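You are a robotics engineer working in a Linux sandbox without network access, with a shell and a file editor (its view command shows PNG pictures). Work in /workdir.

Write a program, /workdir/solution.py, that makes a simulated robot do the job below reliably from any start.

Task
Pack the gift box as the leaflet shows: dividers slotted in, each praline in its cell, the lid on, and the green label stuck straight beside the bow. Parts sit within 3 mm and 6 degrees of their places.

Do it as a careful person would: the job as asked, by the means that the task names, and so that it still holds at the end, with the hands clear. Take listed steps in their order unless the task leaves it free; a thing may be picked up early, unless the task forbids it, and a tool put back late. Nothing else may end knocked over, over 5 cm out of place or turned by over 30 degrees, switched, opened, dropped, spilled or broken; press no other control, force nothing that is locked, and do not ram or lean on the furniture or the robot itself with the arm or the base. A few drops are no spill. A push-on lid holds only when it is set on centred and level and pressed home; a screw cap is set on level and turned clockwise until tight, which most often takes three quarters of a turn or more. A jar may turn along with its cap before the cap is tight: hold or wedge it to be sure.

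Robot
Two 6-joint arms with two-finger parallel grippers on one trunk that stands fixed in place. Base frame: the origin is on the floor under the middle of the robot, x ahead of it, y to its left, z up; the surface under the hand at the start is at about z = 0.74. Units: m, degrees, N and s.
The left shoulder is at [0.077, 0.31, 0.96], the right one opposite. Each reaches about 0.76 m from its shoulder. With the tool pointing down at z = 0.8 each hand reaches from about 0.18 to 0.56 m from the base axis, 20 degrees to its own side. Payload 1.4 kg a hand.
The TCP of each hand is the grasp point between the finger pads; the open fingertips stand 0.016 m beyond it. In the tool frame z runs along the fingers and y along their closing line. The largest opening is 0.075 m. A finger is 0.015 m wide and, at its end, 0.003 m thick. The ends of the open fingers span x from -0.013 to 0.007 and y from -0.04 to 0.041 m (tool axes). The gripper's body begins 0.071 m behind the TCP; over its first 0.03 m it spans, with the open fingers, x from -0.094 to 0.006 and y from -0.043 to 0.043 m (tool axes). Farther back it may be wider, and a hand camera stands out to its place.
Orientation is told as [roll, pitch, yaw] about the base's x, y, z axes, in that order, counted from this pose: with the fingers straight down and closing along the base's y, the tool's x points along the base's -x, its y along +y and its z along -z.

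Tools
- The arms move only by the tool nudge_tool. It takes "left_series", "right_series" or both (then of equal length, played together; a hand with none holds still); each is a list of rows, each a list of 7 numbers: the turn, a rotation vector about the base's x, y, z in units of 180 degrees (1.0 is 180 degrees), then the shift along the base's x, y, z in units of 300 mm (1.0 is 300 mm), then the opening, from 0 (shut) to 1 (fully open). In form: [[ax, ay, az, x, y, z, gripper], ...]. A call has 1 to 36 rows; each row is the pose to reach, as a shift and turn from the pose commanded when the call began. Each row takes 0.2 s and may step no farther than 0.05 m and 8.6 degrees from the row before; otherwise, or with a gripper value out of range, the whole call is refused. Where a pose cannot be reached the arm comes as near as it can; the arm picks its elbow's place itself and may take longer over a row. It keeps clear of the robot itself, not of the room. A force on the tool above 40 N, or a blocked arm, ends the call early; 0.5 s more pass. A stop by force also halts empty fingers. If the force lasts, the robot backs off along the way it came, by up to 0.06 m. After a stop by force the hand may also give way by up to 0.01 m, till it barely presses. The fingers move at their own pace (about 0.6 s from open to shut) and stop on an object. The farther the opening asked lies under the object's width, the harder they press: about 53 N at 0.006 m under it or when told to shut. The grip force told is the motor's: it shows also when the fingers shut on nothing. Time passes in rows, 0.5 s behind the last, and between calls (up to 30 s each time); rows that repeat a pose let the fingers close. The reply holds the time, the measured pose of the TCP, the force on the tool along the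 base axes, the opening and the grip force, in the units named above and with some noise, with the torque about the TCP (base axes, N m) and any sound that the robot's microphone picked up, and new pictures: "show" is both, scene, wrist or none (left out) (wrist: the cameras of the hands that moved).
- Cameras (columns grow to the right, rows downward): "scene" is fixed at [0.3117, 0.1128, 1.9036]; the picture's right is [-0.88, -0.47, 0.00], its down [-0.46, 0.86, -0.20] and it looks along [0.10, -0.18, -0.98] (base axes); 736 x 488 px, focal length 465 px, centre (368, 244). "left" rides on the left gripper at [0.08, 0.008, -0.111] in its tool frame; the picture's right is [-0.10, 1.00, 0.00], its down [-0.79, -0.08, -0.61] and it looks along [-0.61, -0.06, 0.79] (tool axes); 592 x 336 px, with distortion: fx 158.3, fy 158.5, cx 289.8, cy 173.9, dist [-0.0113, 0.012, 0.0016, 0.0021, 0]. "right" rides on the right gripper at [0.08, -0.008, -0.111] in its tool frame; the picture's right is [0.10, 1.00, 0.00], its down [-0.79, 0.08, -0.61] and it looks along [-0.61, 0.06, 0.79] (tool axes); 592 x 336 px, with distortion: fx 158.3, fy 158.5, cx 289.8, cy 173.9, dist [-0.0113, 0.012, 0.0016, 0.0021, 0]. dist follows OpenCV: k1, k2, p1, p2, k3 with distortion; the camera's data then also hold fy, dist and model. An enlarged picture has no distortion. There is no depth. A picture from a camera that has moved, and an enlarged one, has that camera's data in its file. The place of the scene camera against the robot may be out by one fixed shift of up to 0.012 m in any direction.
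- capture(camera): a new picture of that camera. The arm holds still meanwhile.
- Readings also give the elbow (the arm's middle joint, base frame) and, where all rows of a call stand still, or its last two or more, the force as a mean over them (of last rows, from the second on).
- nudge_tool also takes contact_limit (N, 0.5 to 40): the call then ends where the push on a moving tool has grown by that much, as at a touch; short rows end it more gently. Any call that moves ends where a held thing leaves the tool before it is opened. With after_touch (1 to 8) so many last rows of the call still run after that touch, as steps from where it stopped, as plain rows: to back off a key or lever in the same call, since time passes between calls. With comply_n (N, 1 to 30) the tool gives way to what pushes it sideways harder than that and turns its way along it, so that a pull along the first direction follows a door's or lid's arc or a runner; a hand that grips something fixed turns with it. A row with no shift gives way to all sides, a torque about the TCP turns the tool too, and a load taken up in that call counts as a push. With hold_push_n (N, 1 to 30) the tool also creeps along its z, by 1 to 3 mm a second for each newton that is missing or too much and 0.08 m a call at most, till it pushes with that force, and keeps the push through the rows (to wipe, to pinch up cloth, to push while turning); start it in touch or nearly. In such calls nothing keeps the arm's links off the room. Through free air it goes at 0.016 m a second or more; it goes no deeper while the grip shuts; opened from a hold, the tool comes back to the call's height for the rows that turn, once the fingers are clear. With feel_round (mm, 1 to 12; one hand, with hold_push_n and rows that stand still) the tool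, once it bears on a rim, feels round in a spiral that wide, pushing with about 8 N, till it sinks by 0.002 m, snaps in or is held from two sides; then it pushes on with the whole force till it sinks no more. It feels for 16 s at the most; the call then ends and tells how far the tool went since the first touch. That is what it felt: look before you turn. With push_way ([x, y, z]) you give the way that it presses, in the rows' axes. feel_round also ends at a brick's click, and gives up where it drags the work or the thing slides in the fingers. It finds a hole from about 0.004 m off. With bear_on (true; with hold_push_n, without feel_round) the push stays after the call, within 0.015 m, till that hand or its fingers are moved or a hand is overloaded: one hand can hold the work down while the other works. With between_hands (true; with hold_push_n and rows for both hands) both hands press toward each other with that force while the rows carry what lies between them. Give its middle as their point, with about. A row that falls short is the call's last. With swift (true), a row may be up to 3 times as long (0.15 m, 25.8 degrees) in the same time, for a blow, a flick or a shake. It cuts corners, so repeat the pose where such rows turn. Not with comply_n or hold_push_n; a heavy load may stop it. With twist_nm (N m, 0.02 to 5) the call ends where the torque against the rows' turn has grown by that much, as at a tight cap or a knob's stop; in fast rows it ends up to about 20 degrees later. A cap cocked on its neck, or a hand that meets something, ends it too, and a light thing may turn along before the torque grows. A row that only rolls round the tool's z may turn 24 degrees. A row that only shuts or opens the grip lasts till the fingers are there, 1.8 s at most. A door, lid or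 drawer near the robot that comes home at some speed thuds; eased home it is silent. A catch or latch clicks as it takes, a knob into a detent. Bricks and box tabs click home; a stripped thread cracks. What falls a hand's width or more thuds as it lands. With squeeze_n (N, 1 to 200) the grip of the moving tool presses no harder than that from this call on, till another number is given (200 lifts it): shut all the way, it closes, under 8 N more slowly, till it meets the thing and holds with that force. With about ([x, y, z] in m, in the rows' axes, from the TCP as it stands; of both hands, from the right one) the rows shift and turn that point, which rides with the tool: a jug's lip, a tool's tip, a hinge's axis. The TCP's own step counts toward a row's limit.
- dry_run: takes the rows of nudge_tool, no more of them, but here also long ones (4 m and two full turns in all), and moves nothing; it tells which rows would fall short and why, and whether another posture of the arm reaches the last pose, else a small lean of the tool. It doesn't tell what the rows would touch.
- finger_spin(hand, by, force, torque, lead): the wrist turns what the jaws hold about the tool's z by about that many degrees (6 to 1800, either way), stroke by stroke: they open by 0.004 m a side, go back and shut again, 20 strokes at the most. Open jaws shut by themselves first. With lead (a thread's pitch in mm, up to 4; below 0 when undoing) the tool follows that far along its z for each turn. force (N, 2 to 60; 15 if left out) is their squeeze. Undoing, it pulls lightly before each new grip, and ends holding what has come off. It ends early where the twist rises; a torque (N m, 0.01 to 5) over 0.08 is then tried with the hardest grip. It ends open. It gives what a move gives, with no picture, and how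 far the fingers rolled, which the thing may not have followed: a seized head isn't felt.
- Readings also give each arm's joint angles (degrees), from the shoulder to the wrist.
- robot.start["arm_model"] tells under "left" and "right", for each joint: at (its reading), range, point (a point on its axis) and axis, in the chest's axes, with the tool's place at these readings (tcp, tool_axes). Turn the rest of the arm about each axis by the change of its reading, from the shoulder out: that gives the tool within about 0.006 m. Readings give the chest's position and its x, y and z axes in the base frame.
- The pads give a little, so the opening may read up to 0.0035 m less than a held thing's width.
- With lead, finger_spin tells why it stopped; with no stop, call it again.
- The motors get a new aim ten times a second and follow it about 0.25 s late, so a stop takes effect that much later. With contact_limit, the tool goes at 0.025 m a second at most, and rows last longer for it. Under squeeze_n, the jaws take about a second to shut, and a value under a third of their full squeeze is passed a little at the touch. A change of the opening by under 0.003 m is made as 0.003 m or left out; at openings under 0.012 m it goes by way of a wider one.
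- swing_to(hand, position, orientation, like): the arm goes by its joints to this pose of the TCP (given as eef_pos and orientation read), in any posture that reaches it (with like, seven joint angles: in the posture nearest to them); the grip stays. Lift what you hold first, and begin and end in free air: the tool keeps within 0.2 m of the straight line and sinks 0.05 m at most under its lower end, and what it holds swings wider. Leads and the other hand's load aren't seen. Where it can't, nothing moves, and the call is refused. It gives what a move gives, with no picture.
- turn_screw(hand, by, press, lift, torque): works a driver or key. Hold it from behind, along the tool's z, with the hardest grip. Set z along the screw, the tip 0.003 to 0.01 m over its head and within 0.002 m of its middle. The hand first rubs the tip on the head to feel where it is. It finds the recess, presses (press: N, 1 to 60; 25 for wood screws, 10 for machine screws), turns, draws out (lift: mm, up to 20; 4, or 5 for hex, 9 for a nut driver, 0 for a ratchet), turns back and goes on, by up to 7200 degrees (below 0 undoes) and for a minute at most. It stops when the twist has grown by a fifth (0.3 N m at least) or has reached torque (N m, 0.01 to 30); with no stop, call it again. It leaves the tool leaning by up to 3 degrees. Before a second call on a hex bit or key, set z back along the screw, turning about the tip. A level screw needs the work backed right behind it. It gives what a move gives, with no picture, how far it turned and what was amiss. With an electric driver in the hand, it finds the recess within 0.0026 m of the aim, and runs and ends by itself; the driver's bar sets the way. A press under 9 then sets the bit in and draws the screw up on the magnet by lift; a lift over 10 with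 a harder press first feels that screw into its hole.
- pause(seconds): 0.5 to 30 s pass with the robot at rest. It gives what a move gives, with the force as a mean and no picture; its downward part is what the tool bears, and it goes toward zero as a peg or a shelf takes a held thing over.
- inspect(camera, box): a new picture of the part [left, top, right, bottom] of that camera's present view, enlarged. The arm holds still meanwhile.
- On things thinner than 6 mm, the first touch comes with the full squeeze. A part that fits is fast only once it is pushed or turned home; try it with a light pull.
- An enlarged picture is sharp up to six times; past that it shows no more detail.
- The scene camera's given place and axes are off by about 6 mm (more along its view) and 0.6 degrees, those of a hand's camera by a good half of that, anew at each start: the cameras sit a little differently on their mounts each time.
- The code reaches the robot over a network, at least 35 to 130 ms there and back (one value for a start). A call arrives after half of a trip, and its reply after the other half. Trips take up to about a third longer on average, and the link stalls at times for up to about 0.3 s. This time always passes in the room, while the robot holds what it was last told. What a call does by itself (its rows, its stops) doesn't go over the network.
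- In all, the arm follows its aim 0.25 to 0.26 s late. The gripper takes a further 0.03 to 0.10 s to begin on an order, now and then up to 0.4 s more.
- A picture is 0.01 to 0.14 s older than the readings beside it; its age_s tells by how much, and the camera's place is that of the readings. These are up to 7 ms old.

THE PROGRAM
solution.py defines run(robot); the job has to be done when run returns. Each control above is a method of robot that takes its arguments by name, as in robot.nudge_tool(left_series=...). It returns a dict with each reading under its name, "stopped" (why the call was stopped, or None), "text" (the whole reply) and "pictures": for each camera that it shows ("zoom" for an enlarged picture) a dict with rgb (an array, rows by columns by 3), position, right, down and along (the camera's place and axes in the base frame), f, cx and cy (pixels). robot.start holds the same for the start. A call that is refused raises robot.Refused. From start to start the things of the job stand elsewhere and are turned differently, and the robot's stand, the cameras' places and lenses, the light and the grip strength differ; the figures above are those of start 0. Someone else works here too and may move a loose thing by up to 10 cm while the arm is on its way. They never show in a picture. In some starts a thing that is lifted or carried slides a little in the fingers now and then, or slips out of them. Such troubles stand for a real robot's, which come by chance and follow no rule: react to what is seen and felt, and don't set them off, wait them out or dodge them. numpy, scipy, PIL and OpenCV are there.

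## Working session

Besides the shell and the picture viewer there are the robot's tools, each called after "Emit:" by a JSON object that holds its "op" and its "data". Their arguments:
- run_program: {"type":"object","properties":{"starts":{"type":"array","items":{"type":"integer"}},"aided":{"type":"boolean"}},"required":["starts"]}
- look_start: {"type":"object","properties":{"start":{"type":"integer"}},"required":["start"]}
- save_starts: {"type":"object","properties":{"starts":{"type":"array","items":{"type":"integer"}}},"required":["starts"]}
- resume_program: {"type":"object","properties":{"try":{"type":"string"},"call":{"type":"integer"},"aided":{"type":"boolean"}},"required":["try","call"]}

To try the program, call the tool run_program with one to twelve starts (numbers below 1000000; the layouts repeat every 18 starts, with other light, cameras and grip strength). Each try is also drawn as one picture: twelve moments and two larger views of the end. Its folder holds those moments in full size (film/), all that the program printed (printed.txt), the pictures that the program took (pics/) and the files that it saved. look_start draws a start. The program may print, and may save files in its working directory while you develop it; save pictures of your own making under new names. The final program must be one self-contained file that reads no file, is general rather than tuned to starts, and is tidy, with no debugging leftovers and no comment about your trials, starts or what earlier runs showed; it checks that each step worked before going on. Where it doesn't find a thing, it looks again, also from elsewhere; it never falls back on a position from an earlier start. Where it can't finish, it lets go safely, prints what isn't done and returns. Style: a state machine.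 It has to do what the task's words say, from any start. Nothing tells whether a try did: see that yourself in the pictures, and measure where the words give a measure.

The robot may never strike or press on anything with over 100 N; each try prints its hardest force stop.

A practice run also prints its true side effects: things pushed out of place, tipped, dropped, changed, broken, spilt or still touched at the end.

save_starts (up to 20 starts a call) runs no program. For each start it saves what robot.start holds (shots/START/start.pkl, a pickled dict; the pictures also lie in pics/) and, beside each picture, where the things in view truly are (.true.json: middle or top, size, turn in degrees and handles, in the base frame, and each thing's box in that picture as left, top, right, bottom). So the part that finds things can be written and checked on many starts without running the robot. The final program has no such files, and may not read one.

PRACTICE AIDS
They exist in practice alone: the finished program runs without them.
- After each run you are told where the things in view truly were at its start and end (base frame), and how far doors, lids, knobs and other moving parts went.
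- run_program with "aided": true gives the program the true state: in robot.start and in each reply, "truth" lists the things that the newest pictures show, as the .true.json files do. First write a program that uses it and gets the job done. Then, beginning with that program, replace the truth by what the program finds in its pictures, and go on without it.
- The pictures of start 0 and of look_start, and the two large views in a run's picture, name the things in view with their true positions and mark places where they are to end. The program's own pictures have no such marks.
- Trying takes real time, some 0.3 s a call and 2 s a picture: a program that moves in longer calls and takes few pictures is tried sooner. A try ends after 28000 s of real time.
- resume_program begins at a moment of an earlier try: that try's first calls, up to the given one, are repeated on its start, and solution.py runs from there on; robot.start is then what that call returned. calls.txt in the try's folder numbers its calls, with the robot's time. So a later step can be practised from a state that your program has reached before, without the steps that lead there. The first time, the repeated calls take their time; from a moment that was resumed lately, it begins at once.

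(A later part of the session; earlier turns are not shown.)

```bash
cd /workdir; cat src/a_geom.py src/b_arm.py
```

```text
"""Packs the praline gift box: dividers, pralines, lid and label, in the leaflet's order.

The scene camera says roughly where things are. Every grasp and every placement is then
steered by a hand camera, which fits edge models of the parts to enlarged pictures.
Poses are 4x4 matrices in the base frame; lengths are in metres, angles in degrees.
"""
from dataclasses import dataclass
from functools import cached_property, lru_cache
from itertools import product

import cv2
import numpy as np
from numpy.linalg import inv, norm
from scipy.optimize import least_squares

# ---------------------------------------------------------------------------- geometry

UP = np.array([0.0, 0.0, 1.0])


def rotation(vector):
    return cv2.Rodrigues(np.radians(np.asarray(vector, float)))[0]


def rotation_vector(matrix):
    return np.degrees(cv2.Rodrigues(np.ascontiguousarray(matrix[:3, :3]))[0].ravel())


def pose(position=(0, 0, 0), turn=(0, 0, 0)):
    matrix = np.eye(4)
    matrix[:3, :3] = rotation(turn)
    matrix[:3, 3] = position
    return matrix


def shift(x=0.0, y=0.0, z=0.0):
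    return pose((x, y, z))


def rot_x(angle):
    return pose(turn=(angle, 0, 0))


def rot_y(angle):
    return pose(turn=(0, angle, 0))


def rot_z(angle):
    return pose(turn=(0, 0, angle))


def at(position, frame):
    """The frame's orientation at another position."""
    moved = frame.copy()
    moved[:3, 3] = position
    return moved


def apply(frame, points):
    return np.asarray(points, float) @ frame[:3, :3].T + frame[:3, 3]


def heading(vector):
    return float(np.degrees(np.arctan2(vector[1], vector[0])))


def yaw_of(frame):
    return heading(frame[:3, 0])


def wrap(angle, period=360.0):
    return (angle + period / 2) % period - period / 2


def unit(vector):
    return vector / (norm(vector, axis=-1, keepdims=True) + 1e-12)


def gap(a, b):
    """Distance and angle between two poses."""
    return norm(a[:3, 3] - b[:3, 3]), norm(rotation_vector(b @ inv(a)))


def blend(a, b, share):
    turned = pose(turn=share * rotation_vector(b @ inv(a))) @ a
    return at(a[:3, 3] + share * (b[:3, 3] - a[:3, 3]), turned)


def ramp(value, low, high):
    return np.clip((value - low) / (high - low), 0, 1)


class Setback(Exception):
    """A step did not work out; the state machine looks again and retries it."""


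# ---------------------------------------------------------------------------- the arms

FINGERS_DOWN = rot_y(180)
FULL_OPENING = 0.075
FINGERTIP = 0.016
# A finger's cross-sections along the tool's z: (z, x of its slanted edge, thickness).
FINGER_SECTIONS = np.array([(FINGERTIP, -0.005, 0.003), (-0.009, -0.029, 0.008),
                            (-0.03, -0.052, 0.017), (-0.068, -0.094, 0.027)])
UPPER_ARM, FOREARM, WRIST = 0.264, (0.245, 0.06), 0.074
WRIST_TO_TCP = shift(0.1663, 0, -0.044) @ rot_y(90)
JOINT_LOW = np.array([-148, -88, 22, -88, 2, -118.0])
JOINT_HIGH = np.array([173, 118, 175, 88, 178, 118.0])
COMFORT = np.array([20, 20, 40, 20, 20, 20.0])
FRICTION_BAND = np.array([0.3, 1.15, 0.75, 0.62, 0.65, 0.6])
ALL_BUT_ELBOW, SMOOTH_JOINTS = [0, 1, 3, 4, 5], [0, 3, 4, 5]


class Kinematics:
    """Closed-form model of one arm; side is 1 for the left and -1 for the right one."""

    def __init__(self, side, displacement=0.0):
        self.side = side
        self.shoulder = np.array([0.06, 0.3 * side, 0.96]) + displacement

    def forward(self, q):
        s = self.side
        return (pose(self.shoulder, (0, 0, -s * q[0])) @ pose((0.02, 0, 0), (0, q[1], 0))
                @ pose((0, 0, UPPER_ARM), (0, q[2] - 90, 0))
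                @ pose((FOREARM[0], 0, FOREARM[1]), (0, q[3], 0))
                @ pose((WRIST, 0, 0), (0, 0, s * (q[4] - 90))) @ rot_x(-s * q[5]) @ WRIST_TO_TCP)

    def inverse(self, tool):
        wrist = tool @ inv(WRIST_TO_TCP)
        w = wrist[:3, 3] - self.shoulder
        azimuth = heading(w)
        m = rot_z(-azimuth) @ wrist
        pitch = np.arctan2(-m[2, 0], m[0, 0])
        swing = np.degrees(np.arcsin(np.clip(m[1, 0], -1, 1)))
        roll = np.degrees(np.arctan2(-m[1, 2], m[1, 1]))
        out = np.hypot(w[0], w[1]) - 0.02 - WRIST * np.cos(pitch)
        rise = w[2] + WRIST * np.sin(pitch)
        a, b, d = UPPER_ARM, np.hypot(*FOREARM), np.hypot(out, rise)
        bend, lift = np.degrees(np.arccos(np.clip(
            [(d * d - a * a - b * b) / (2 * a * b), (a * a + d * d - b * b) / (2 * a * d)], -1, 1)))
        upper = 90 - heading((out, rise)) - lift
        elbow = bend + heading(FOREARM)
        return np.array([-self.side * azimuth, upper, elbow, np.degrees(pitch) - upper - elbow + 90,
                         90 + self.side * swing, -self.side * roll])

    def nearest(self, tool, q, free, height_weight=1.0):
        """Joint angles that put the TCP at the tool's position, moving only the free joints."""
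        def miss(angles):
            now = self.forward(angles)
            return np.r_[(tool[:3, 3] - now[:3, 3]) * [1e3, 1e3, 1e3 * height_weight],
                         rotation_vector(tool @ inv(now)) * [0.3, 0.3, 1.5]]
        q = q.copy()
        for _ in range(2):
            error = miss(q)
            slopes = np.array([error - miss(q + 0.01 * np.eye(6)[j]) for j in free]).T / 0.01
            q[free] += np.linalg.lstsq(slopes, error, rcond=None)[0]
        return q

    def margin(self, tool):
        """Degrees left to the nearest joint limit; negative when out of reach."""
        q = self.inverse(tool)
        return min((q - JOINT_LOW).min(), (JOINT_HIGH - q).min())

    def strain(self, tool):
        """What it costs to hold this pose: nothing while all joints are well within their range."""
        q = self.inverse(tool)
        margins = np.minimum(q - JOINT_LOW, JOINT_HIGH - q)
        return np.inf if margins.min() < 2 else float(np.square(np.maximum(1 - margins / COMFORT, 0)).sum())

    def line(self, start, end, step):
        distance, angle = gap(start, end)
        count = int(max(distance / step, angle / 6)) + 1
        return [np.clip(self.inverse(blend(start, end, (k + 1) / count)), JOINT_LOW, JOINT_HIGH)
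                for k in range(count)]

    def azimuth(self, point):
        return heading(np.asarray(point)[:2] - self.shoulder[:2])


class Arm:
    """Moves one arm. Each joint is led by its friction band, so that it stops where it should.

    Poses and joint angles are the readings corrected by the joints' calibrated offsets.
    """

    def __init__(self, robot, readings, name):
        self.robot, self.readings, self.name = robot, readings, name
        self.stated = self.model = Kinematics(1 if name == "left" else -1)
        self.offsets, self.calibrated = np.zeros(6), False
        if "pictures" not in readings or name not in readings["pictures"]: return  #DEV
        self.command, self.synced = self.reading, False
        self.lens = readings["pictures"][name]
        self.stated_mount = self.mount = inv(self.reading) @ stated_camera(self.lens)
        self.gains = np.ones(3)
        self.grip = min(1.0, self.opening / FULL_OPENING)
        self.lead = {1: FRICTION_BAND.copy(), -1: -FRICTION_BAND}

    @property
    def reading(self):
        roll, pitch, yaw = self.readings[self.name + "_orientation"]
        return at(self.readings[self.name + "_eef_pos"],
                  rot_z(yaw) @ rot_y(pitch) @ rot_x(roll) @ FINGERS_DOWN)

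    @property
    def joints(self):
        return self.stated.inverse(self.reading) + self.offsets

    @property
    def pose(self):
        return self.model.forward(self.joints)

    @property
    def opening(self):
        return self.readings[self.name + "_opening"]

    @property
    def slack(self):
        """The command's offset at which no joint is pushed either way."""
        return (self.lead[1] + self.lead[-1]) / 2

    def send(self, commands, **options):
        """Plays commanded poses, split up to fit the row limits. Returns why it stopped, if so."""
        poses, last = [], self.command
        for target in commands:
            distance, angle = gap(last, target)
            count = int(max(distance / 0.048, angle / 8.3)) + 1
            poses += [blend(last, target, (k + 1) / count) for k in range(count)]
            last = target
        for first in range(0, len(poses), 36):
            part = poses[first:first + 36]
            rows = [[*rotation_vector(p @ inv(self.command)) / 180,
                     *(p[:3, 3] - self.command[:3, 3]) / 0.3, self.grip] for p in part]
            reply = self.robot.nudge_tool(**{self.name + "_series": np.array(rows).tolist()}, **options)
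            self.readings.update(reply)
            self.command = part[-1]
            if reply["stopped"]:
                self.command, self.synced = self.reading, False
                self.lead = {1: FRICTION_BAND.copy(), -1: -FRICTION_BAND}
                return reply["stopped"]
        return None

    def follow(self, path, **options):
        """Follows a path of joint angles, then eases off and learns from where it came to rest."""
        last, way, commands = self.joints, np.zeros(6), []
        for q in path:
            moving = np.abs(q - last) > 0.06
            way = np.where(moving, np.sign(q - last), way)
            last = np.where(moving, q, last)
            leads = np.where(way > 0, self.lead[1], np.where(way < 0, self.lead[-1], self.slack))
            commands.append(self.stated.forward(last + leads - self.offsets))
        commands += [commands[-1]] * 2 + [self.stated.forward(last + self.slack - self.offsets)]
        stopped = self.send(commands, **options)
        if not stopped:
            lesson = np.clip(0.5 * (last - self.joints), -0.25, 0.25)
            for sign in (1, -1):
                learned = self.lead[sign] + np.where(way == sign, lesson, 0)
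                self.lead[sign] = sign * np.clip(sign * learned, 0.4 * FRICTION_BAND, 1.9 * FRICTION_BAND)
        return stopped

    def line(self, *targets, step=0.03, **options):
        """Moves the TCP along straight lines, at most step metres per row."""
        stops = (self.pose, *targets)
        return self.follow([q for a, b in zip(stops, targets) for q in self.model.line(a, b, step)], **options)

    def creep(self, target, step=0.003, **options):
        """A short, slow and exact move. The elbow, which sticks and jumps, stays as it is."""
        start, q, path = self.pose, self.joints, []
        count = int(gap(start, target)[0] / step) + 1
        for k in range(count):
            q = self.model.nearest(blend(start, target, (k + 1) / count), q, ALL_BUT_ELBOW)
            path.append(q)
        return self.follow(path, **options)

    def settle(self, target, sideways=0.0005, height=0.0015, tries=6):
        """Repeats small corrections, each with the smoothest joints that can make it."""
        for _ in range(tries):
            off = target[:3, 3] - self.pose[:3, 3]
            turn = rotation_vector(target @ inv(self.pose))
            if norm(turn[:2]) > 1.3 or norm(off) > 0.008:
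                self.line(target, step=0.01)
            elif abs(off[2]) > height:
                self.creep(target)
            elif norm(off[:2]) > sideways or abs(turn[2]) > 0.3:
                self.follow([self.model.nearest(target, self.joints, SMOOTH_JOINTS, 0.05)])
            else:
                break

    def swing(self, target):
        """Goes by the joints, in free air. This also tells where the command stands."""
        joints = self.model.inverse(target) - self.offsets
        command = self.stated.forward(joints)
        turn = command @ inv(FINGERS_DOWN)
        angles = np.degrees([np.arctan2(turn[2, 1], turn[2, 2]), -np.arcsin(turn[2, 0]),
                             np.arctan2(turn[1, 0], turn[0, 0])])
        self.readings.update(self.robot.swing_to(
            hand=self.name, position=command[:3, 3].tolist(), orientation=angles.tolist(),
            like=np.insert(joints, 2, 0).tolist()))
        self.command, self.synced = command, True

    def open_to(self, width, **options):
        self.grip = float(np.clip(width / FULL_OPENING, 0, 1))
        self.send([self.command], **options)

    def close(self, force=200):
        """Shuts the fingers and returns the width at which they stop."""
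        self.open_to(0, squeeze_n=force)
        return self.opening

    def facing(self, point, tilt, turn=0.0):
        """The tool at a point, leaning away from the shoulder and rolled round its own axis."""
        return at(point, rot_z(self.model.azimuth(point)) @ rot_y(-tilt) @ rot_z(turn) @ FINGERS_DOWN)

    def look(self, points, border=0.01):
        """An enlarged picture of the hand camera that takes in these points."""
        seen = apply(inv(self.pose @ self.mount), points).reshape(-1, 3)
        depth = np.maximum(seen[:, 2:], 0.05)
        pixels = seen[:, :2] / depth * self.lens["f"] + [self.lens["cx"], self.lens["cy"]]
        size, margin = np.array(self.lens["rgb"].shape[1::-1]), border * self.lens["f"] / depth
        low, high = (pixels - margin).min(0), (pixels + margin).max(0)
        half = size / 2 * np.clip(((high - low) / size).max(), 1 / 5, 0.9)
        middle = np.clip((low + high) / 2, half, size - half)
        box = np.r_[middle - half, middle + half].round().astype(int).tolist()
        picture = self.robot.inspect(camera=self.name, box=box)["pictures"]["zoom"]
        joints = self.stated.inverse(stated_camera(picture) @ inv(self.stated_mount)) + self.offsets
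        tool = self.model.forward(joints)
        return View(picture, tool @ self.mount, tool, self.opening, self.gains)
```

```bash
cd /workdir; cat src/c_vision.py src/d_parts.py
```

```text
# ---------------------------------------------------------------------------- pictures

# Ranges of log(red / green), log(blue / green) and lightness against the picture's bright parts.
COLOURS = {
    "hand": ((-0.25, 0.25), (-0.5, 0.3), (-1, 0.55)),
    "reddish": ((0.33, 9), (-0.5, 0.4)),
    "maroon": ((0.33, 9), (-0.14, 0.4), (-1, 0.52)),
    "lining": ((0.74, 9), (-0.3, 0.4), (-1, 0.3)),
    "gold": ((0.0, 0.5), (-9, -0.68)),
    "wood": ((0.2, 0.62), (-0.68, -0.24)),
    "label": ((-9, -0.38), (-9, -0.7)),
    "dark": ((0.07, 0.3), (-0.27, 0.0), (-1, 0.38)),
    "milk": ((0.2, 0.46), (-0.46, -0.19), (0.12, 0.62)),
    "cream": ((-0.03, 0.11), (-0.3, -0.12), (0.55, 9)),
    "pink": ((0.3, 0.75), (-0.04, 0.25), (0.36, 9)),
    "green": ((-0.42, -0.15), (-0.8, -0.35)),
    "red": ((1.05, 9), (-9, 9)),
}


class View:
    """An undistorted picture with its camera's pose and soft masks of the parts' colours."""

    def __init__(self, picture, camera=None, tool=None, opening=FULL_OPENING, gains=1.0):
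        self.rgb = (picture["rgb"] * gains).astype(np.float32)
        self.size = np.array(self.rgb.shape[1::-1])
        self.focal = picture["f"]
        self.centre = np.array([picture["cx"], picture["cy"]]) - 0.5
        self.camera = stated_camera(picture) if camera is None else camera
        self.tool, self.opening = tool, opening
        NOTE_VIEW(self, picture, gains)  #DEV
        soft = cv2.GaussianBlur(self.rgb, (0, 0), 0.8) + 4
        self.u, self.v = np.log(soft[..., 0] / soft[..., 1]), np.log(soft[..., 2] / soft[..., 1])
        self.light = soft.mean(2) / np.percentile(soft[::4, ::4].mean(2), 90)
        self.masks = {}

    def pixels(self, seen):
        return seen[..., :2] / np.maximum(seen[..., 2:], 1e-3) * self.focal + self.centre

    def project(self, points):
        return self.pixels(apply(inv(self.camera), points))

    def holds(self, pixels, border=0):
        return ((pixels >= border) & (pixels <= self.size - 1 - border)).all(-1)

    @staticmethod
    def sample(image, pixels):
        pixels = pixels.astype(np.float32)
        return cv2.remap(image, pixels[..., 0], pixels[..., 1], cv2.INTER_LINEAR)

    def mask(self, name):
        """A colour's soft mask; 'not a b' is whatever shows neither colour."""
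        if name not in self.masks:
            first, *others = name.split()
            self.masks[name] = (np.prod([1 - self.mask(other) for other in others], axis=0)
                                if first == "not" else self.tinted(*COLOURS[first]))
        return self.masks[name]

    def tinted(self, u, v, light=(0, 9)):
        """How well each pixel lies within these ranges of redness, blueness and lightness."""
        mask = 1.0
        for image, (low, high), soft in ((self.u, u, 0.03), (self.v, v, 0.03), (self.light, light, 0.03)):
            mask = mask * ramp(image, low - soft, low + soft) * ramp(-image, -high - soft, -high + soft)
        return mask

    @cached_property
    def clear(self):
        """What the camera's own hand does not hide."""
        clear = np.ones(self.rgb.shape[:2], np.float32)
        for body in hand_bodies(self.opening) if self.tool is not None else ():
            cv2.fillConvexPoly(clear, cv2.convexHull(self.project(apply(self.tool, body)).astype(np.int32)), 0)
        return cv2.erode(clear, np.ones((9, 9)))


def stated_camera(picture):
    left, _, right = np.linalg.svd(np.array([picture["right"], picture["down"], picture["along"]]).T)
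    camera = pose(picture["position"])
    camera[:3, :3] = left @ right
    return camera


def edge(start, end, inward, step=0.002, trim=0.002):
    """Rows of (point, direction, way to the inside) along a straight edge of a model."""
    start, end = np.array(start, float), np.array(end, float)
    length, direction = norm(end - start), unit(end - start)
    along = np.linspace(trim, length - trim, max(1, int(length / step)))[:, None]
    return np.hstack([start + along * direction, np.tile([*direction, *inward], (len(along), 1))])


def outline(corners, eye, step=0.002):
    """The edges that bound a convex body as seen from the eye."""
    middle = corners.mean(0)
    forward = unit(middle - eye)
    across = np.linalg.svd(forward[None])[2][1:]
    flat = (corners - eye) @ across.T / ((corners - eye) @ forward)[:, None]
    ring = corners[cv2.convexHull(flat.astype(np.float32), returnPoints=False).ravel()]
    return np.vstack([edge(a, b, middle - a, step, min(step, norm(b - a)) / 2)
                      for a, b in zip(ring, np.roll(ring, 1, axis=0))])


def find_steps(view, pixels, normals, inside, outside, reach):
    """Along each normal, the place where the inside colour gives way to the outside one."""
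    offsets = np.arange(-reach - 4, reach + 4.01, 0.5)
    lines = pixels[:, None] + normals[:, None] * offsets[:, None]
    count, rows = len(offsets) - 16, np.arange(len(pixels))

    def moved(values, by):
        return values[:, 8 + by:8 + by + count]
    inner, outer, colours = (view.sample(image, lines) for image in (inside, outside, view.rgb))
    match = np.minimum(moved(inner, -6) + moved(inner, -4), moved(outer, 4) + moved(outer, 6)) / 2
    contrast = norm(moved(colours, 2) - moved(colours, -2), axis=2)
    score = (match > 0.5) * match * contrast / (contrast + 15) * (1 - 0.3 * np.abs(offsets[8:-8]) / reach)
    best = score.argmax(1)
    profile = colours[rows[:, None], best[:, None] + np.arange(3, 14)]
    change = profile[:, -1] - profile[:, 0]
    slope = np.maximum((np.diff(profile, axis=1) * change[:, None]).sum(2), 0) ** 2
    offset = offsets[best + 8] + slope @ (np.arange(10) / 2 - 2.25) / (slope.sum(1) + 1e-9)
    found = pixels + normals * offset[:, None]
    return found, (score[rows, best] > 0) & view.holds(found, 4) & (norm(change, axis=1) > 10)


@dataclass
class Fit:
    pose: np.ndarray
    covariance: np.ndarray
    hits: int
    share: float


def as_vector(frame):
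    return np.r_[frame[:3, 3], rotation_vector(frame)]


def track(view, model, guess, spread, reaches=(16, 8, 4, 2, 2)):
    """Fits a model's edges to a picture, starting from a guess with this spread in its own axes.

    model(eye) lists (edge rows, inside colour, outside colour) as seen from the eye.
    """
    prior = inv(view.camera) @ guess
    seen, stiffness = prior, np.diag(1 / np.square(spread))
    for reach in reaches:
        matches, total = [], 0
        for rows, inside, outside in model(inv(seen)[:3, 3]):
            pixels, ahead, inward = (view.pixels(apply(seen, rows[:, :3] + 1e-4 * step))
                                     for step in (0, rows[:, 3:6], unit(rows[:, 6:9])))
            normals = unit(ahead - pixels)[:, ::-1] * [1, -1]
            normals *= np.sign(((pixels - inward) * normals).sum(1))[:, None]
            found, good = find_steps(view, pixels, normals, view.mask(inside), view.mask(outside), reach)
            shown = view.holds(pixels, 4) & (view.sample(view.clear, pixels[None])[0] > 0.5)
            matches.append(np.hstack([rows[:, :3], found, normals])[good & shown])
            total += shown.sum()
        points, found, normals = np.split(np.vstack(matches), [3, 5], axis=1)
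        for turn in range(6):
            scale = max(0.4, 0.4 * reach / 2 ** turn, reach / 10)
            moved = apply(seen, points)
            misses = ((view.pixels(moved) - found) * normals).sum(1)
            by_shift = np.c_[normals, -(normals * moved[:, :2]).sum(1) / moved[:, 2]]
            by_shift = by_shift * (view.focal / moved[:, 2:]) @ seen[:3, :3]
            slopes = np.c_[by_shift, np.radians(np.cross(points, by_shift))]
            weights = 1 / (1 + (misses / scale) ** 2) ** 2 / (6 * scale ** 2)
            curvature = slopes.T @ (slopes * weights[:, None]) + stiffness
            step = np.linalg.solve(curvature, slopes.T @ (weights * misses) + stiffness @ as_vector(inv(prior) @ seen))
            seen = seen @ pose(-step[:3], -step[3:])
    hits = int((np.abs(misses) < 0.9).sum())
    TRACE(view, points, found, misses, seen)  #DEV
    return Fit(view.camera @ seen, inv(curvature), hits, hits / max(total, 20))


def search(view, pattern, area, yaws, cell=0.003):
    """Where a flat pattern shows best on the table: (score, pose).

    The pattern lists (colour, height, weight, region(x, y)); area is (x0, x1, y0, y1).
    """
    radius, layers = pattern
    x, y = np.meshgrid(np.arange(area[0] - radius, area[1] + radius, cell),
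                       np.arange(area[2] - radius, area[3] + radius, cell), indexing="ij")
    maps = []
    for colour, height, _, _ in layers:
        pixels = view.project(np.stack([x, y, np.full_like(x, TABLE + height)], -1))
        maps.append(view.sample(view.mask(colour) * view.clear, pixels))
    steps = np.arange(-int(radius / cell), int(radius / cell) + 1) * cell
    u, v = np.meshgrid(steps, steps, indexing="ij")
    scores = []
    for yaw in np.radians(yaws):
        local = u * np.cos(yaw) + v * np.sin(yaw), v * np.cos(yaw) - u * np.sin(yaw)
        regions = [region(*local).astype(np.float32) for _, _, _, region in layers]
        scores.append(sum(cv2.filter2D(image, -1, region * layer[2] / region.sum())
                          for image, region, layer in zip(maps, regions, layers)))
    scores = np.array(scores) * ((x >= area[0]) & (x <= area[1]) & (y >= area[2]) & (y <= area[3]))
    way, i, j = np.unravel_index(scores.argmax(), scores.shape)
    return float(scores.max()), pose((x[i, j], y[i, j], TABLE), UP * yaws[way])


def spots(view, rings, height, area, cell=0.003):
    """Round things at this height above the table: (score, position) of each one.

    rings lists (colour, radius, weight); they are circles that face the camera.
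    """
    x, y = np.meshgrid(np.arange(area[0], area[1], cell), np.arange(area[2], area[3], cell), indexing="ij")
    seen = apply(inv(view.camera), np.stack([x, y, np.full_like(x, TABLE + height)], -1)).astype(np.float32)
    right = unit(np.cross(seen, [0, 1, 0]))
    down = unit(np.cross(seen, right))
    score = 0
    for colour, radius, weight in rings:
        mask = view.mask(colour) * view.clear
        for angle in np.radians(np.arange(0, 360, 40)):
            pixels = view.pixels(seen + radius * (np.cos(angle) * right + np.sin(angle) * down))
            score = score + view.sample(mask, pixels) * weight / 9
    score = cv2.GaussianBlur(score, (0, 0), 0.5) * view.holds(view.pixels(seen), 8) * (seen[..., 2] > 0.05)
    found = []
    while score.max() > 0.55:
        k = np.unravel_index(score.argmax(), score.shape)
        near = np.hypot(x - x[k], y - y[k]) < 0.024
        peak = near * np.maximum(score - 0.8 * score[k], 0)
        found.append((float(score[k]), np.array([np.average(x, weights=peak), np.average(y, weights=peak), TABLE])))
        score[near] = 0
    return found


def within(length, width, x0=0.0, y0=0.0):
    return lambda x, y: (np.abs(x - x0) <= length / 2) & (np.abs(y - y0) <= width / 2)


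def band(length, width, thickness):
    outer, inner = within(length, width), within(length - 2 * thickness, width - 2 * thickness)
    return lambda x, y: outer(x, y) & ~inner(x, y)


def around(point, radius):
    return point[0] - radius, point[0] + radius, point[1] - radius, point[1] + radius


# ---------------------------------------------------------------------------- the parts

TABLE = 0.74
BOX_LENGTH, BOX_WIDTH, BOX_HEIGHT, WALL, FLOOR, PITCH = 0.239, 0.082, 0.030, 0.003, 0.004, 0.039
DIVIDER_HEIGHT, DIVIDER_THICKNESS, RACK_HEIGHT = 0.016, 0.002, 0.010
LABEL_LENGTH, LABEL_WIDTH, DISPENSER_HEIGHT = 0.06, 0.05, 0.076


@dataclass(eq=False)
class Shape:
    """A kind of thing. Its frame lies in the middle of its underside."""
    name: str
    size: tuple
    edges: callable
    pattern: tuple = None
    share: float = 0.45

    @cached_property
    def corners(self):
        return cuboid(*self.size)


def cuboid(length, width, height, foot=0.0):
    return np.array([(x * length / 2, y * width / 2, foot + z * height)
                     for x in (-1, 1) for y in (-1, 1) for z in (0, 1)])


def hand_bodies(opening):
    """Corner points of the convex pieces of the two fingers, in the tool's frame."""
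    levels = [[(x, opening / 2 + y, z) for x in (0.006, back) for y in (0, thickness)]
              for z, back, thickness in FINGER_SECTIONS]
    return [np.array(a + b) * [1, side, 1] for side in (-1, 1) for a, b in zip(levels, levels[1:])]


def finger_edges(_eye):
    """The outline of the fully open fingertips, in the tool's frame."""
    rows = []
    for side in (-1, 1):
        y = FULL_OPENING / 2
        for start, end, inward, step in (
                ((0.006, y + 0.0034, 0.013), (0.006, y + 0.0068, -0.006), (0, -1, 0), 0.001),
                ((0.005, y, 0.0156), (-0.004, y, 0.0156), (0, 1, 0), 0.001),
                ((-0.0062, y, 0.0141), (-0.017, y, 0.0023), (0, 1, 0), 0.001),
                ((0.006, y + 0.0016, 0.016), (0.006, y + 0.0024, 0.016), (0, 0, -1), 0.0004)):
            rows.append(edge(*np.array([start, end, inward]) * [1, side, 1], step, 0))
    return [(np.vstack(rows), "hand", "not hand")]


def pinching_edges(eye):
    """The outline of the nearer fingertip on a thin plate, as seen from the side."""
    y = np.sign(eye[1]) * 0.003
    corners = np.array([(0.006, y, -0.02), (0.006, y, FINGERTIP), (-0.005, y, FINGERTIP), (-0.029, y, -0.009)])
    return [(np.vstack([edge(a, b, corners.mean(0) - a, 0.0007, 0.0015) for a, b in zip(corners, corners[1:])]),
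             "hand", "not hand")]


def box_edges(eye):
    """The box's outline, the inner edge of its rim and the borders of its golden floor."""
    outer, rims, floor, rim = [], [], [], UP * BOX_HEIGHT
    for k in range(4):
        out, along = rot_z(90 * k)[:3, :2].T

        def side(a, b, height, inward):
            return edge(out * a - along * b + height, out * a + along * b + height, inward)
        a, b = np.roll([BOX_LENGTH / 2, BOX_WIDTH / 2], k)
        outer.append(side(a, b, 0, UP) if eye @ out > a else side(a, b, rim, -out))
        a, b = a - WALL, b - WALL
        if eye @ out > a:
            floor.append(side(a, b, rim, out))
        elif eye @ out < a - 0.15 * eye[2]:
            rims.append(side(a, b, rim, -UP))
            rows = side(a, b, UP * FLOOR, UP)
            sight = rows[:, :3] + (eye - rows[:, :3]) * (BOX_HEIGHT - FLOOR) / (eye[2] - FLOOR)
            shown = (np.abs(sight[:, :2]) < [BOX_LENGTH / 2 - WALL, BOX_WIDTH / 2 - WALL]).all(1)
            floor.append(rows[shown & (np.abs(wrap(rows[:, :3] @ along, PITCH)) > 0.008)])
    return [(np.vstack(rows), inside, outside) for rows, inside, outside in (
        (outer, "reddish", "not reddish"), (rims, "lining", "not lining"), (floor, "reddish", "gold")) if rows]


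def rack_edges(eye):
    return [(outline(RACK.corners, eye), "wood", "not wood gold")]


def label_edges(eye):
    return [(outline(LABEL.corners, eye, 0.001), "label", "not label")]


BOX = Shape("box", (BOX_LENGTH, BOX_WIDTH, BOX_HEIGHT), box_edges, (0.14, [
    ("maroon", BOX_HEIGHT, 1.0, band(BOX_LENGTH, BOX_WIDTH, 0.005)),
    ("maroon", BOX_HEIGHT, -0.5, within(0.2, 0.02)),
    ("gold", BOX_HEIGHT / 2, 0.3, within(0.2, 0.05))]), 0.35)
RACK = Shape("rack", (0.15, 0.26, RACK_HEIGHT), rack_edges, (0.17, [
    ("wood", RACK_HEIGHT, 1.0, band(0.15, 0.26, 0.012)),
    ("wood", RACK_HEIGHT, -0.7, band(0.175, 0.285, 0.012))]))
LABEL = Shape("label", (LABEL_LENGTH, LABEL_WIDTH, 0), label_edges, (0.05, [
    ("label", DISPENSER_HEIGHT, 1.0, band(LABEL_LENGTH, LABEL_WIDTH, 0.008)),
    ("label", DISPENSER_HEIGHT, -0.5, band(LABEL_LENGTH + 0.02, LABEL_WIDTH + 0.02, 0.008)),
    ("label", DISPENSER_HEIGHT, -0.3, within(0.012, 0.02, 0.013))]))


@dataclass(eq=False)
class Divider:
    """A divider with its slot in the rack's frame and its place in the box's frame."""
    length: float
    slot: np.ndarray
    place: np.ndarray

    @property
    def size(self):
        return self.length, DIVIDER_THICKNESS, DIVIDER_HEIGHT

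    def edges(self, eye):
        return [(outline(cuboid(*self.size), eye, 0.001), "gold", "not gold")]


LONG_DIVIDER = Divider(0.232, pose((0.054, 0, FLOOR), UP * 90), shift(z=FLOOR))
SHORT_DIVIDERS = [Divider(0.075, shift(-0.029, 0.05 * k, FLOOR), pose((-PITCH * k, 0, FLOOR), UP * 90))
                  for k in (0, 1, -1, 2, -2)]

LID_HEIGHT, RIBBON = 0.015, 0.016


def lid_edges(eye):
    rows = [edge((side * RIBBON / 2, a, LID_HEIGHT), (side * RIBBON / 2, b, LID_HEIGHT), (-side, 0, 0), 0.001)
            for side in (-1, 1) for a, b in ((-0.044, -0.012), (0.012, 0.044))]
    return [(np.vstack(rows), "gold", "not gold")]


LID = Shape("lid", (0.245, 0.088, LID_HEIGHT), lid_edges, (0.08, [
    ("gold", LID_HEIGHT, 0.7, within(RIBBON, 0.088)),
    ("gold", LID_HEIGHT + 0.01, 0.3, within(0.06, RIBBON)),
    ("gold", LID_HEIGHT, -2.0, band(0.12, 0.12, 0.012))]))


def turned(profile, sides=28):
    """Corner points of a body with these (radius, height) pairs, given in millimetres."""
    angles = np.radians(90 + np.arange(sides) * 360 / sides)
    return np.array([(r * np.cos(a), r * np.sin(a), z) for r, z in profile for a in angles]) / 1000


@dataclass(eq=False)
class Kind:
    """A kind of praline. It has flats every `flats` degrees and looks the same every `period`."""
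    name: str
    colour: str
    body: np.ndarray
    width: float = 0.027
    flats: float = 0
    period: float = 0

    def edges(self, eye):
        return [(outline(self.body, eye, 0.001), self.colour, "not " + self.colour)]

    def spots(self, view, area):
        if self.colour == "cream":
            return spots(view, (("milk", 0.002, 1.0), ("not cream", 0.0085, -1.0)), 0.021, area)
        return spots(view, ((self.colour, 0.008, 0.75), (self.colour, 0.004, 0.25), (self.colour, 0.02, -1.3),
                            ("label", 0.02, -1.0)), 0.012, area)


DOME = turned(((13.5, 0), (13.5, 9), (12.9, 13), (11, 17), (7.5, 20.3), (3, 22)))
KINDS = (Kind("dark dome", "dark", DOME),
         Kind("white nut", "cream", turned(((13.5, 0), (13.5, 16), (12, 18)))),
         Kind("square milk", "milk", cuboid(0.025, 0.025, 0.02), 0.025, 90, 180),
         Kind("pink fluted", "pink", DOME),
         Kind("green pistachio", "green", turned(((14.4, 0), (14.4, 16), (11.5, 20)), 6), 0.025, 60, 60),
         Kind("red dome", "red", DOME))


@dataclass(eq=False)
class Praline:
    kind: Kind
    pose: np.ndarray


# The leaflet's back row from left to right, then its front row; places are in the box's frame.
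CELLS = ([Praline(kind, shift((k - 2.5) * PITCH, PITCH / 2, FLOOR)) for k, kind in enumerate(KINDS)]
         + [Praline(kind, shift((k - 2.5) * PITCH, -PITCH / 2, FLOOR)) for k, kind in enumerate(KINDS[::-1])])
```

```bash
cd /workdir; cat src/e_calib.py src/f_room.py src/g_cell.py
```

```text
# ---------------------------------------------------------------------------- calibration

TABLE_HUE = (0.02, -0.15)
FINGERTIPS = np.array([(0.006, y, z) for y in (-0.045, 0.045) for z in (0.016, -0.012)])


def calibrate_mount(arm):
    """Finds the camera's true place on the hand from the look of the open fingertips, if it can."""
    view = arm.look(apply(arm.pose, FINGERTIPS))
    tool, view.tool = view.tool, None
    fit = track(view, finger_edges, tool, [0.005] * 3 + [0.3] * 3, (30, 16, 8, 4, 2))
    LOG("mount %.2f" % fit.share, V(inv(tool) @ fit.pose))  #DEV
    if fit.share > 0.7:
        arm.mount = inv(fit.pose) @ view.camera
    return fit.share > 0.7


def balance_colours(arm):
    """Scales the camera's colours so that the table, which fills most of this view, looks as usual."""
    arm.gains = np.ones(3)
    view = arm.look([(x, y, TABLE) for x in (0.25, 0.42) for y in (-0.15, 0.15)], 0)
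    bright = view.light > np.percentile(view.light, 40)
    gains = np.exp([TABLE_HUE[0] - np.median(view.u[bright]), 0, TABLE_HUE[1] - np.median(view.v[bright])])
    arm.gains = gains / gains.mean()


def calibrate_joints(arm, sightings, box, box_spread):
    """Finds the arm's errors with which all sightings agree on one box that stands on the table.

    The errors are joint offsets and a displacement, which together leave the TCP nearly right in
    the middle of the work area. A sighting is (joint readings, box in the tool's frame, covariance).
    Returns the box's pose and how far the sightings, but for the worst, are off it.
    """
    scale = np.r_[0.7, 1, 1, 2.5, 2, 2.5, [0.004] * 3, box_spread]
    whiteners = [inv(np.linalg.cholesky(4 * covariance + np.diag([0.001] * 3 + [0.25] * 3) ** 2))
                 for _, _, covariance in sightings]
    middle = arm.stated.inverse(arm.facing((0.42, 0.1 * arm.stated.side, 0.86), 10))

    def unpack(x):
        moved = arm.stated.forward(middle + x[:6]) - arm.stated.forward(middle)
        return Kinematics(arm.stated.side, x[6:9] - moved[:3, 3]), box @ pose((x[9], x[10], 0), UP * x[11])

    def errors(x):
        model, placed = unpack(x)
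        return np.array([as_vector(inv(model.forward(q + x[:6]) @ seen) @ placed) for q, seen, _ in sightings])

    def misses(y):
        scaled = [white @ error for white, error in zip(whiteners, errors(y * scale))]
        return np.concatenate([y] + [miss / (1 + miss @ miss / 12) ** 0.25 for miss in scaled])
    x = least_squares(misses, np.zeros(12), max_nfev=30).x * scale
    (arm.model, placed), arm.offsets = unpack(x), x[:6]
    return placed, float(np.sort(norm(errors(x)[:, :3], axis=1))[-2])


# ---------------------------------------------------------------------------- keeping clear


@dataclass
class Solid:
    """An upright block with rounded vertical edges that stands on its frame's origin."""
    frame: np.ndarray
    size: tuple
    radius: float = 0.0

    def distance(self, points):
        local = (points - self.frame[:3, 3]) @ self.frame[:3, :3]
        flat = np.abs(local[:, :2]) - np.array(self.size[:2]) / 2 + self.radius
        beside = norm(np.maximum(flat, 0), axis=1) + np.minimum(flat.max(1), 0) - self.radius
        above = local[:, 2] - self.size[2]
        return np.hypot(np.maximum(beside, 0), np.maximum(above, 0)) + np.minimum(np.maximum(beside, above), 0)


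TABLE_TOP = Solid(shift(z=TABLE), (9, 9, 0))
ROBOT_BASE = Solid(shift(z=TABLE), (0.33, 0.85, 0.113))


@lru_cache(maxsize=None)
def hand_spheres(opening):
    """The hand as rows of (x, y, z, radius) in the tool's frame."""
    depths, backs, thicknesses = FINGER_SECTIONS[::-1].T
    rows = []
    for z in (FINGERTIP, 0.011, 0.006, 0.0, -0.008, -0.018, -0.03, -0.048, -0.068):
        back, thickness = np.interp(z, depths, backs), np.interp(z, depths, thicknesses)
        for x in np.linspace(0.006, back, 3 + int(-back / 0.012)):
            rows += [(x, side * (opening / 2 + y), z, 0) for side in (-1, 1) for y in (0, thickness)]
    rows += [(x, y, -0.086, 0.016) for x in (-0.08, -0.044, -0.008) for y in (-0.03, 0, 0.03)]
    rows += [(-0.044, 0, z, 0.04) for z in (-0.13, -0.17)]
    rows += [(x, 0, -0.121, 0.008) for x in (0.02, 0.04, 0.06)] + [(0.088, 0, -0.121, 0.018)]
    return np.array(rows)


def clearance(tool, spheres, solids):
    points = apply(tool, spheres[:, :3])
    return min((solid.distance(points) - spheres[:, 3]).min() for solid in solids)


def crowding(room, wanted):
    """What it costs to have less room than wanted; touching is out of the question."""
    return np.inf if room < 0.0005 else 4 * max(1 - room / wanted, 0) ** 2


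def cheapest(options, cost, what):
    costs = [cost(option) for option in options]
    if not costs or not np.isfinite(min(costs)):
        raise Setback("there is no way to " + what)
    return options[int(np.argmin(costs))]


def box_walls(box):
    walls = [(shift(y=side * (BOX_WIDTH - WALL) / 2), (BOX_LENGTH, WALL, BOX_HEIGHT)) for side in (-1, 1)]
    walls += [(shift(x=side * (BOX_LENGTH - WALL) / 2), (WALL, BOX_WIDTH, BOX_HEIGHT)) for side in (-1, 1)]
    return [Solid(box @ frame, size) for frame, size in walls]


def footprint(shape, step=0.02):
    """Points all over the underside of a thing, as spheres in its frame."""
    xs, ys = (np.linspace(-side / 2, side / 2, 2 + int(side / step)) for side in shape.size[:2])
    return np.array([(x, y, 0.002, 0) for x in xs for y in ys])


def plate_grip(along, depth, tilt, turn):
    """The tool on an upright plate that runs along x, with the fingers' lowest corner at this height."""
    lean = rot_z(turn) @ rot_y(-tilt) @ FINGERS_DOWN @ shift(z=-FINGERTIP)
    return shift(along, 0, depth + 0.006 * abs(np.sin(np.radians(tilt)))) @ lean


# ---------------------------------------------------------------------------- the workplace

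WORK_AREA = (0.2, 0.84, -0.72, 0.55)
TRAVEL_HEIGHTS = (0.79, 0.81, 0.84, 0.87, 0.91)
# Where on the table the cameras are aimed, in this order, to search for each thing.
LOOKOUTS = {BOX: ((0.44, -0.12), (0.33, -0.25), (0.45, 0.05), (0.55, -0.2)),
            RACK: ((0.52, -0.42), (0.44, -0.52), (0.6, -0.32)),
            LID: ((0.6, -0.08), (0.5, -0.2), (0.6, 0.08), (0.38, 0.05)),
            LABEL: ((0.52, 0.38), (0.44, 0.44), (0.58, 0.28))}


def level(frame):
    return pose(frame[:3, 3], UP * yaw_of(frame))


def raised(frame, by):
    return shift(z=by) @ frame


def resting_pose(arm):
    return arm.facing((0.3, 0.4 * arm.model.side, 0.95), 10)


class Workplace:
    """The two arms, what they know of the things on the table, and how they look and get about."""

    def __init__(self, robot):
        readings = dict(robot.start)
        self.left, self.right = Arm(robot, readings, "left"), Arm(robot, readings, "right")
        self.known = {}
        self.loose, self.packed, self.slotted = [], [], []
        self.parked = set()

    def solids(self, *without):
        """Everything that the hands must keep clear of, but for the things named."""
        def whole(shape, frame):
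            if shape is BOX:
                return box_walls(frame)
            if shape is LABEL:
                return [Solid(at((*apply(frame, (0.038, 0, 0))[:2], TABLE), frame), (0.14, 0.12, DISPENSER_HEIGHT))]
            extra = [Solid(frame, (0.064, 0.02, LID_HEIGHT + 0.018))] if shape is LID else []
            return [Solid(frame, shape.size)] + extra
        solids = [TABLE_TOP, ROBOT_BASE]
        for shape, frame in self.known.items():
            solids += whole(shape, frame) if shape not in without else []
        for divider in (LONG_DIVIDER, *SHORT_DIVIDERS):
            holder, frame = (BOX, divider.place) if divider in self.slotted else (RACK, divider.slot)
            if holder in self.known and holder not in without and divider not in without:
                solids.append(Solid(self.known[holder] @ frame, divider.size))
        frames = [praline.pose for praline in self.loose if praline not in without]
        frames += [self.known[BOX] @ cell.pose for cell in self.packed if cell not in without]
        return solids + [Solid(frame, (0.029, 0.029, 0.022), 0.0145) for frame in frames]

    def cost(self, arm, tool, opening, solids, wanted=0.012):
        strain = arm.model.strain(tool)
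        return strain if np.isinf(strain) else strain + crowding(clearance(tool, hand_spheres(opening), solids), wanted)

    def travel(self, arm, target, load=None, without=(), lowest=0.84, alone=True):
        """Goes up, across by the joints and down again, as low as the hand and its load stay clear."""
        if alone:
            self.park(self.right if arm is self.left else self.left)
        self.parked.discard(arm.name)
        spheres, solids, start = hand_spheres(round(arm.opening, 3)), self.solids(*without), arm.pose
        spheres = spheres if load is None else np.vstack([spheres, load])
        for height in [height for height in TRAVEL_HEIGHTS if height >= lowest]:
            above, over = (raised(end, max(height - end[2, 3], 0)) for end in (start, target))
            up, down = arm.model.line(start, above, 0.02), arm.model.line(over, target, 0.02)
            count = int(max(np.abs(down[0] - up[-1]).max() / 5, gap(above, over)[0] / 0.04)) + 1
            across = np.linspace(up[-1], arm.model.line(over, over, 1)[0], count + 1)
            if min(clearance(arm.model.forward(q), spheres, solids) for q in across) > 0.012:
                break
        arm.follow([*up, *across[1:], *down])

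    def park(self, arm):
        if arm.name not in self.parked:
            self.travel(arm, resting_pose(arm), alone=False)
            self.parked.add(arm.name)

    def viewpoint(self, arm, point, distance, tilt=0, turn=0):
        """A pose from which the camera sees a point this far ahead of the fingers."""
        solids = self.solids()
        options = [(extra, arm.facing(point, tilt + extra, turn) @ shift(z=-distance)) for extra in range(0, 64, 4)]
        return cheapest(options, lambda option: option[0] / 30 + self.cost(arm, option[1], FULL_OPENING, solids, 0.04),
                        "look from there")[1]

    def overview(self, arm, point, distance=0.24):
        """Goes to take a wide picture of the table around a point."""
        self.travel(arm, self.viewpoint(arm, (*point[:2], TABLE), distance))
        return arm.look(apply(arm.pose, [(x, y, 0.24) for x in (0.1, -0.14) for y in (-0.27, 0.27)]), 0)

    def arm_for(self, point):
        return self.left if point[1] > 0.04 and self.left.calibrated else self.right

    def recognise(self, view, shape, area, yaw=0):
        """The fit of a thing that stands somewhere in this area, if the picture shows it."""
        score, guess = search(view, shape.pattern, area, np.arange(-90, 90, 4) + yaw)
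        guess = raised(guess, DISPENSER_HEIGHT if shape is LABEL else 0)
        fit = track(view, shape.edges, guess, [0.015] * 3 + [4] * 3, (24, 12, 6, 3, 2))
        LOG("recognise", shape.name, "%.2f %.2f" % (score, fit.share), V(fit.pose))  #DEV
        return fit if score > 0.55 and fit.share > shape.share else None

    def find(self, shape):
        """Searches the table for a thing, beginning where it was last seen."""
        last = self.known.get(shape)
        for point in ([] if last is None else [last[:2, 3]]) + list(LOOKOUTS[shape]):
            view = self.overview(self.arm_for(point), point)
            fit = self.recognise(view, shape, WORK_AREA, 0 if last is None else yaw_of(last))
            if fit:
                self.known[shape] = level(fit.pose)
                return self.known[shape]
        raise Setback("the %s is not to be seen" % shape.name)

    def measure(self, arm, shape, view=None):
        """Measures a known thing from where the arm is. Returns how far it is from where it was."""
        last = self.known[shape]
        view = view or arm.look(apply(last, shape.corners))
        fit = track(view, shape.edges, last, [0.005] * 3 + [1.5] * 3, (16, 8, 4, 2, 2))
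        LOG("measure", shape.name, "%.2f" % fit.share, V(fit.pose))  #DEV
        if fit.share < shape.share:
            fit = self.recognise(view, shape, around(last[:3, 3], 0.12), yaw_of(last))
        if not fit:
            raise Setback("the %s is not where it was" % shape.name)
        self.known[shape] = fit.pose
        return norm(apply(fit.pose, shape.corners) - apply(last, shape.corners), axis=1).max()

    def note_pralines(self, view):
        """Brings the list of loose pralines up to date for the part of the table in this picture."""
        def shown(point):
            pixels = view.project(cuboid(0.045, 0.045, 0.03) + point)
            return view.holds(pixels, 4).all() and view.sample(view.clear, pixels[None]).all()
        solids = [Solid(frame, (*shape.size[:2], 1)) for shape, frame in self.known.items() if shape in (BOX, RACK)]
        seen = sorted(((score, point, kind) for kind in KINDS for score, point in kind.spots(view, (0.2, 0.84, -0.3, 0.55))),
                      key=lambda spot: -spot[0])
        fresh = []
        for _, point, kind in seen:
            if (all(solid.distance(point[None])[0] > 0.006 for solid in solids)
                    and all(norm(point - other.pose[:3, 3]) > 0.02 for other in fresh)):
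                fresh.append(Praline(kind, pose(point)))
        self.loose = fresh + [old for old in self.loose if not shown(old.pose[:3, 3])
                              and all(gap(old.pose, new.pose)[0] > 0.022 for new in fresh)]

    def calibrate(self, arm):
        """Learns the arm's camera and joints from its own fingers and from five looks at the box."""
        side = arm.model.side
        arm.open_to(FULL_OPENING)
        self.travel(arm, at((0.36, 0.1 * side, 1.0), rot_y(-15) @ FINGERS_DOWN))
        balance_colours(arm)
        for point in ((0.25, 0.22), (0.27, 0.36), (0.26, 0.08), (0.3, 0.48)):
            self.travel(arm, at((point[0], point[1] * side, 0.88), FINGERS_DOWN))
            if calibrate_mount(arm):
                break
        else:
            raise Setback("the fingertips are not seen clearly")
        first = BOX not in self.known
        box = self.find(BOX) if first else self.known[BOX]
        box, sightings = at((*box[:2, 3], TABLE), level(box)), []
        for tilt, turn in ((10, 0), (30, -50), (5, 55), (35, 35), (5, -35)):
            self.travel(arm, self.viewpoint(arm, box[:3, 3], 0.21, tilt, turn) @ shift(x=0.03))
            view = arm.look(apply(box, BOX.corners), 0.03)
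            fit = self.recognise(view, BOX, around(box[:3, 3], 0.12), yaw_of(box))
            if fit:
                sightings.append((arm.model.inverse(view.tool) - arm.offsets, inv(view.tool) @ fit.pose, fit.covariance))
        if len(sightings) >= 4:
            box, error = calibrate_joints(arm, sightings, box, (0.03, 0.03, 5) if first else (0.003, 0.003, 0.5))
            LOG("calibrated", arm.name, arm.offsets, V(box), "%.1f" % (error * 1e3))  #DEV
            self.known[BOX], arm.calibrated = box, error < 0.004
        if not arm.calibrated:
            raise Setback("the looks at the box do not agree")
```

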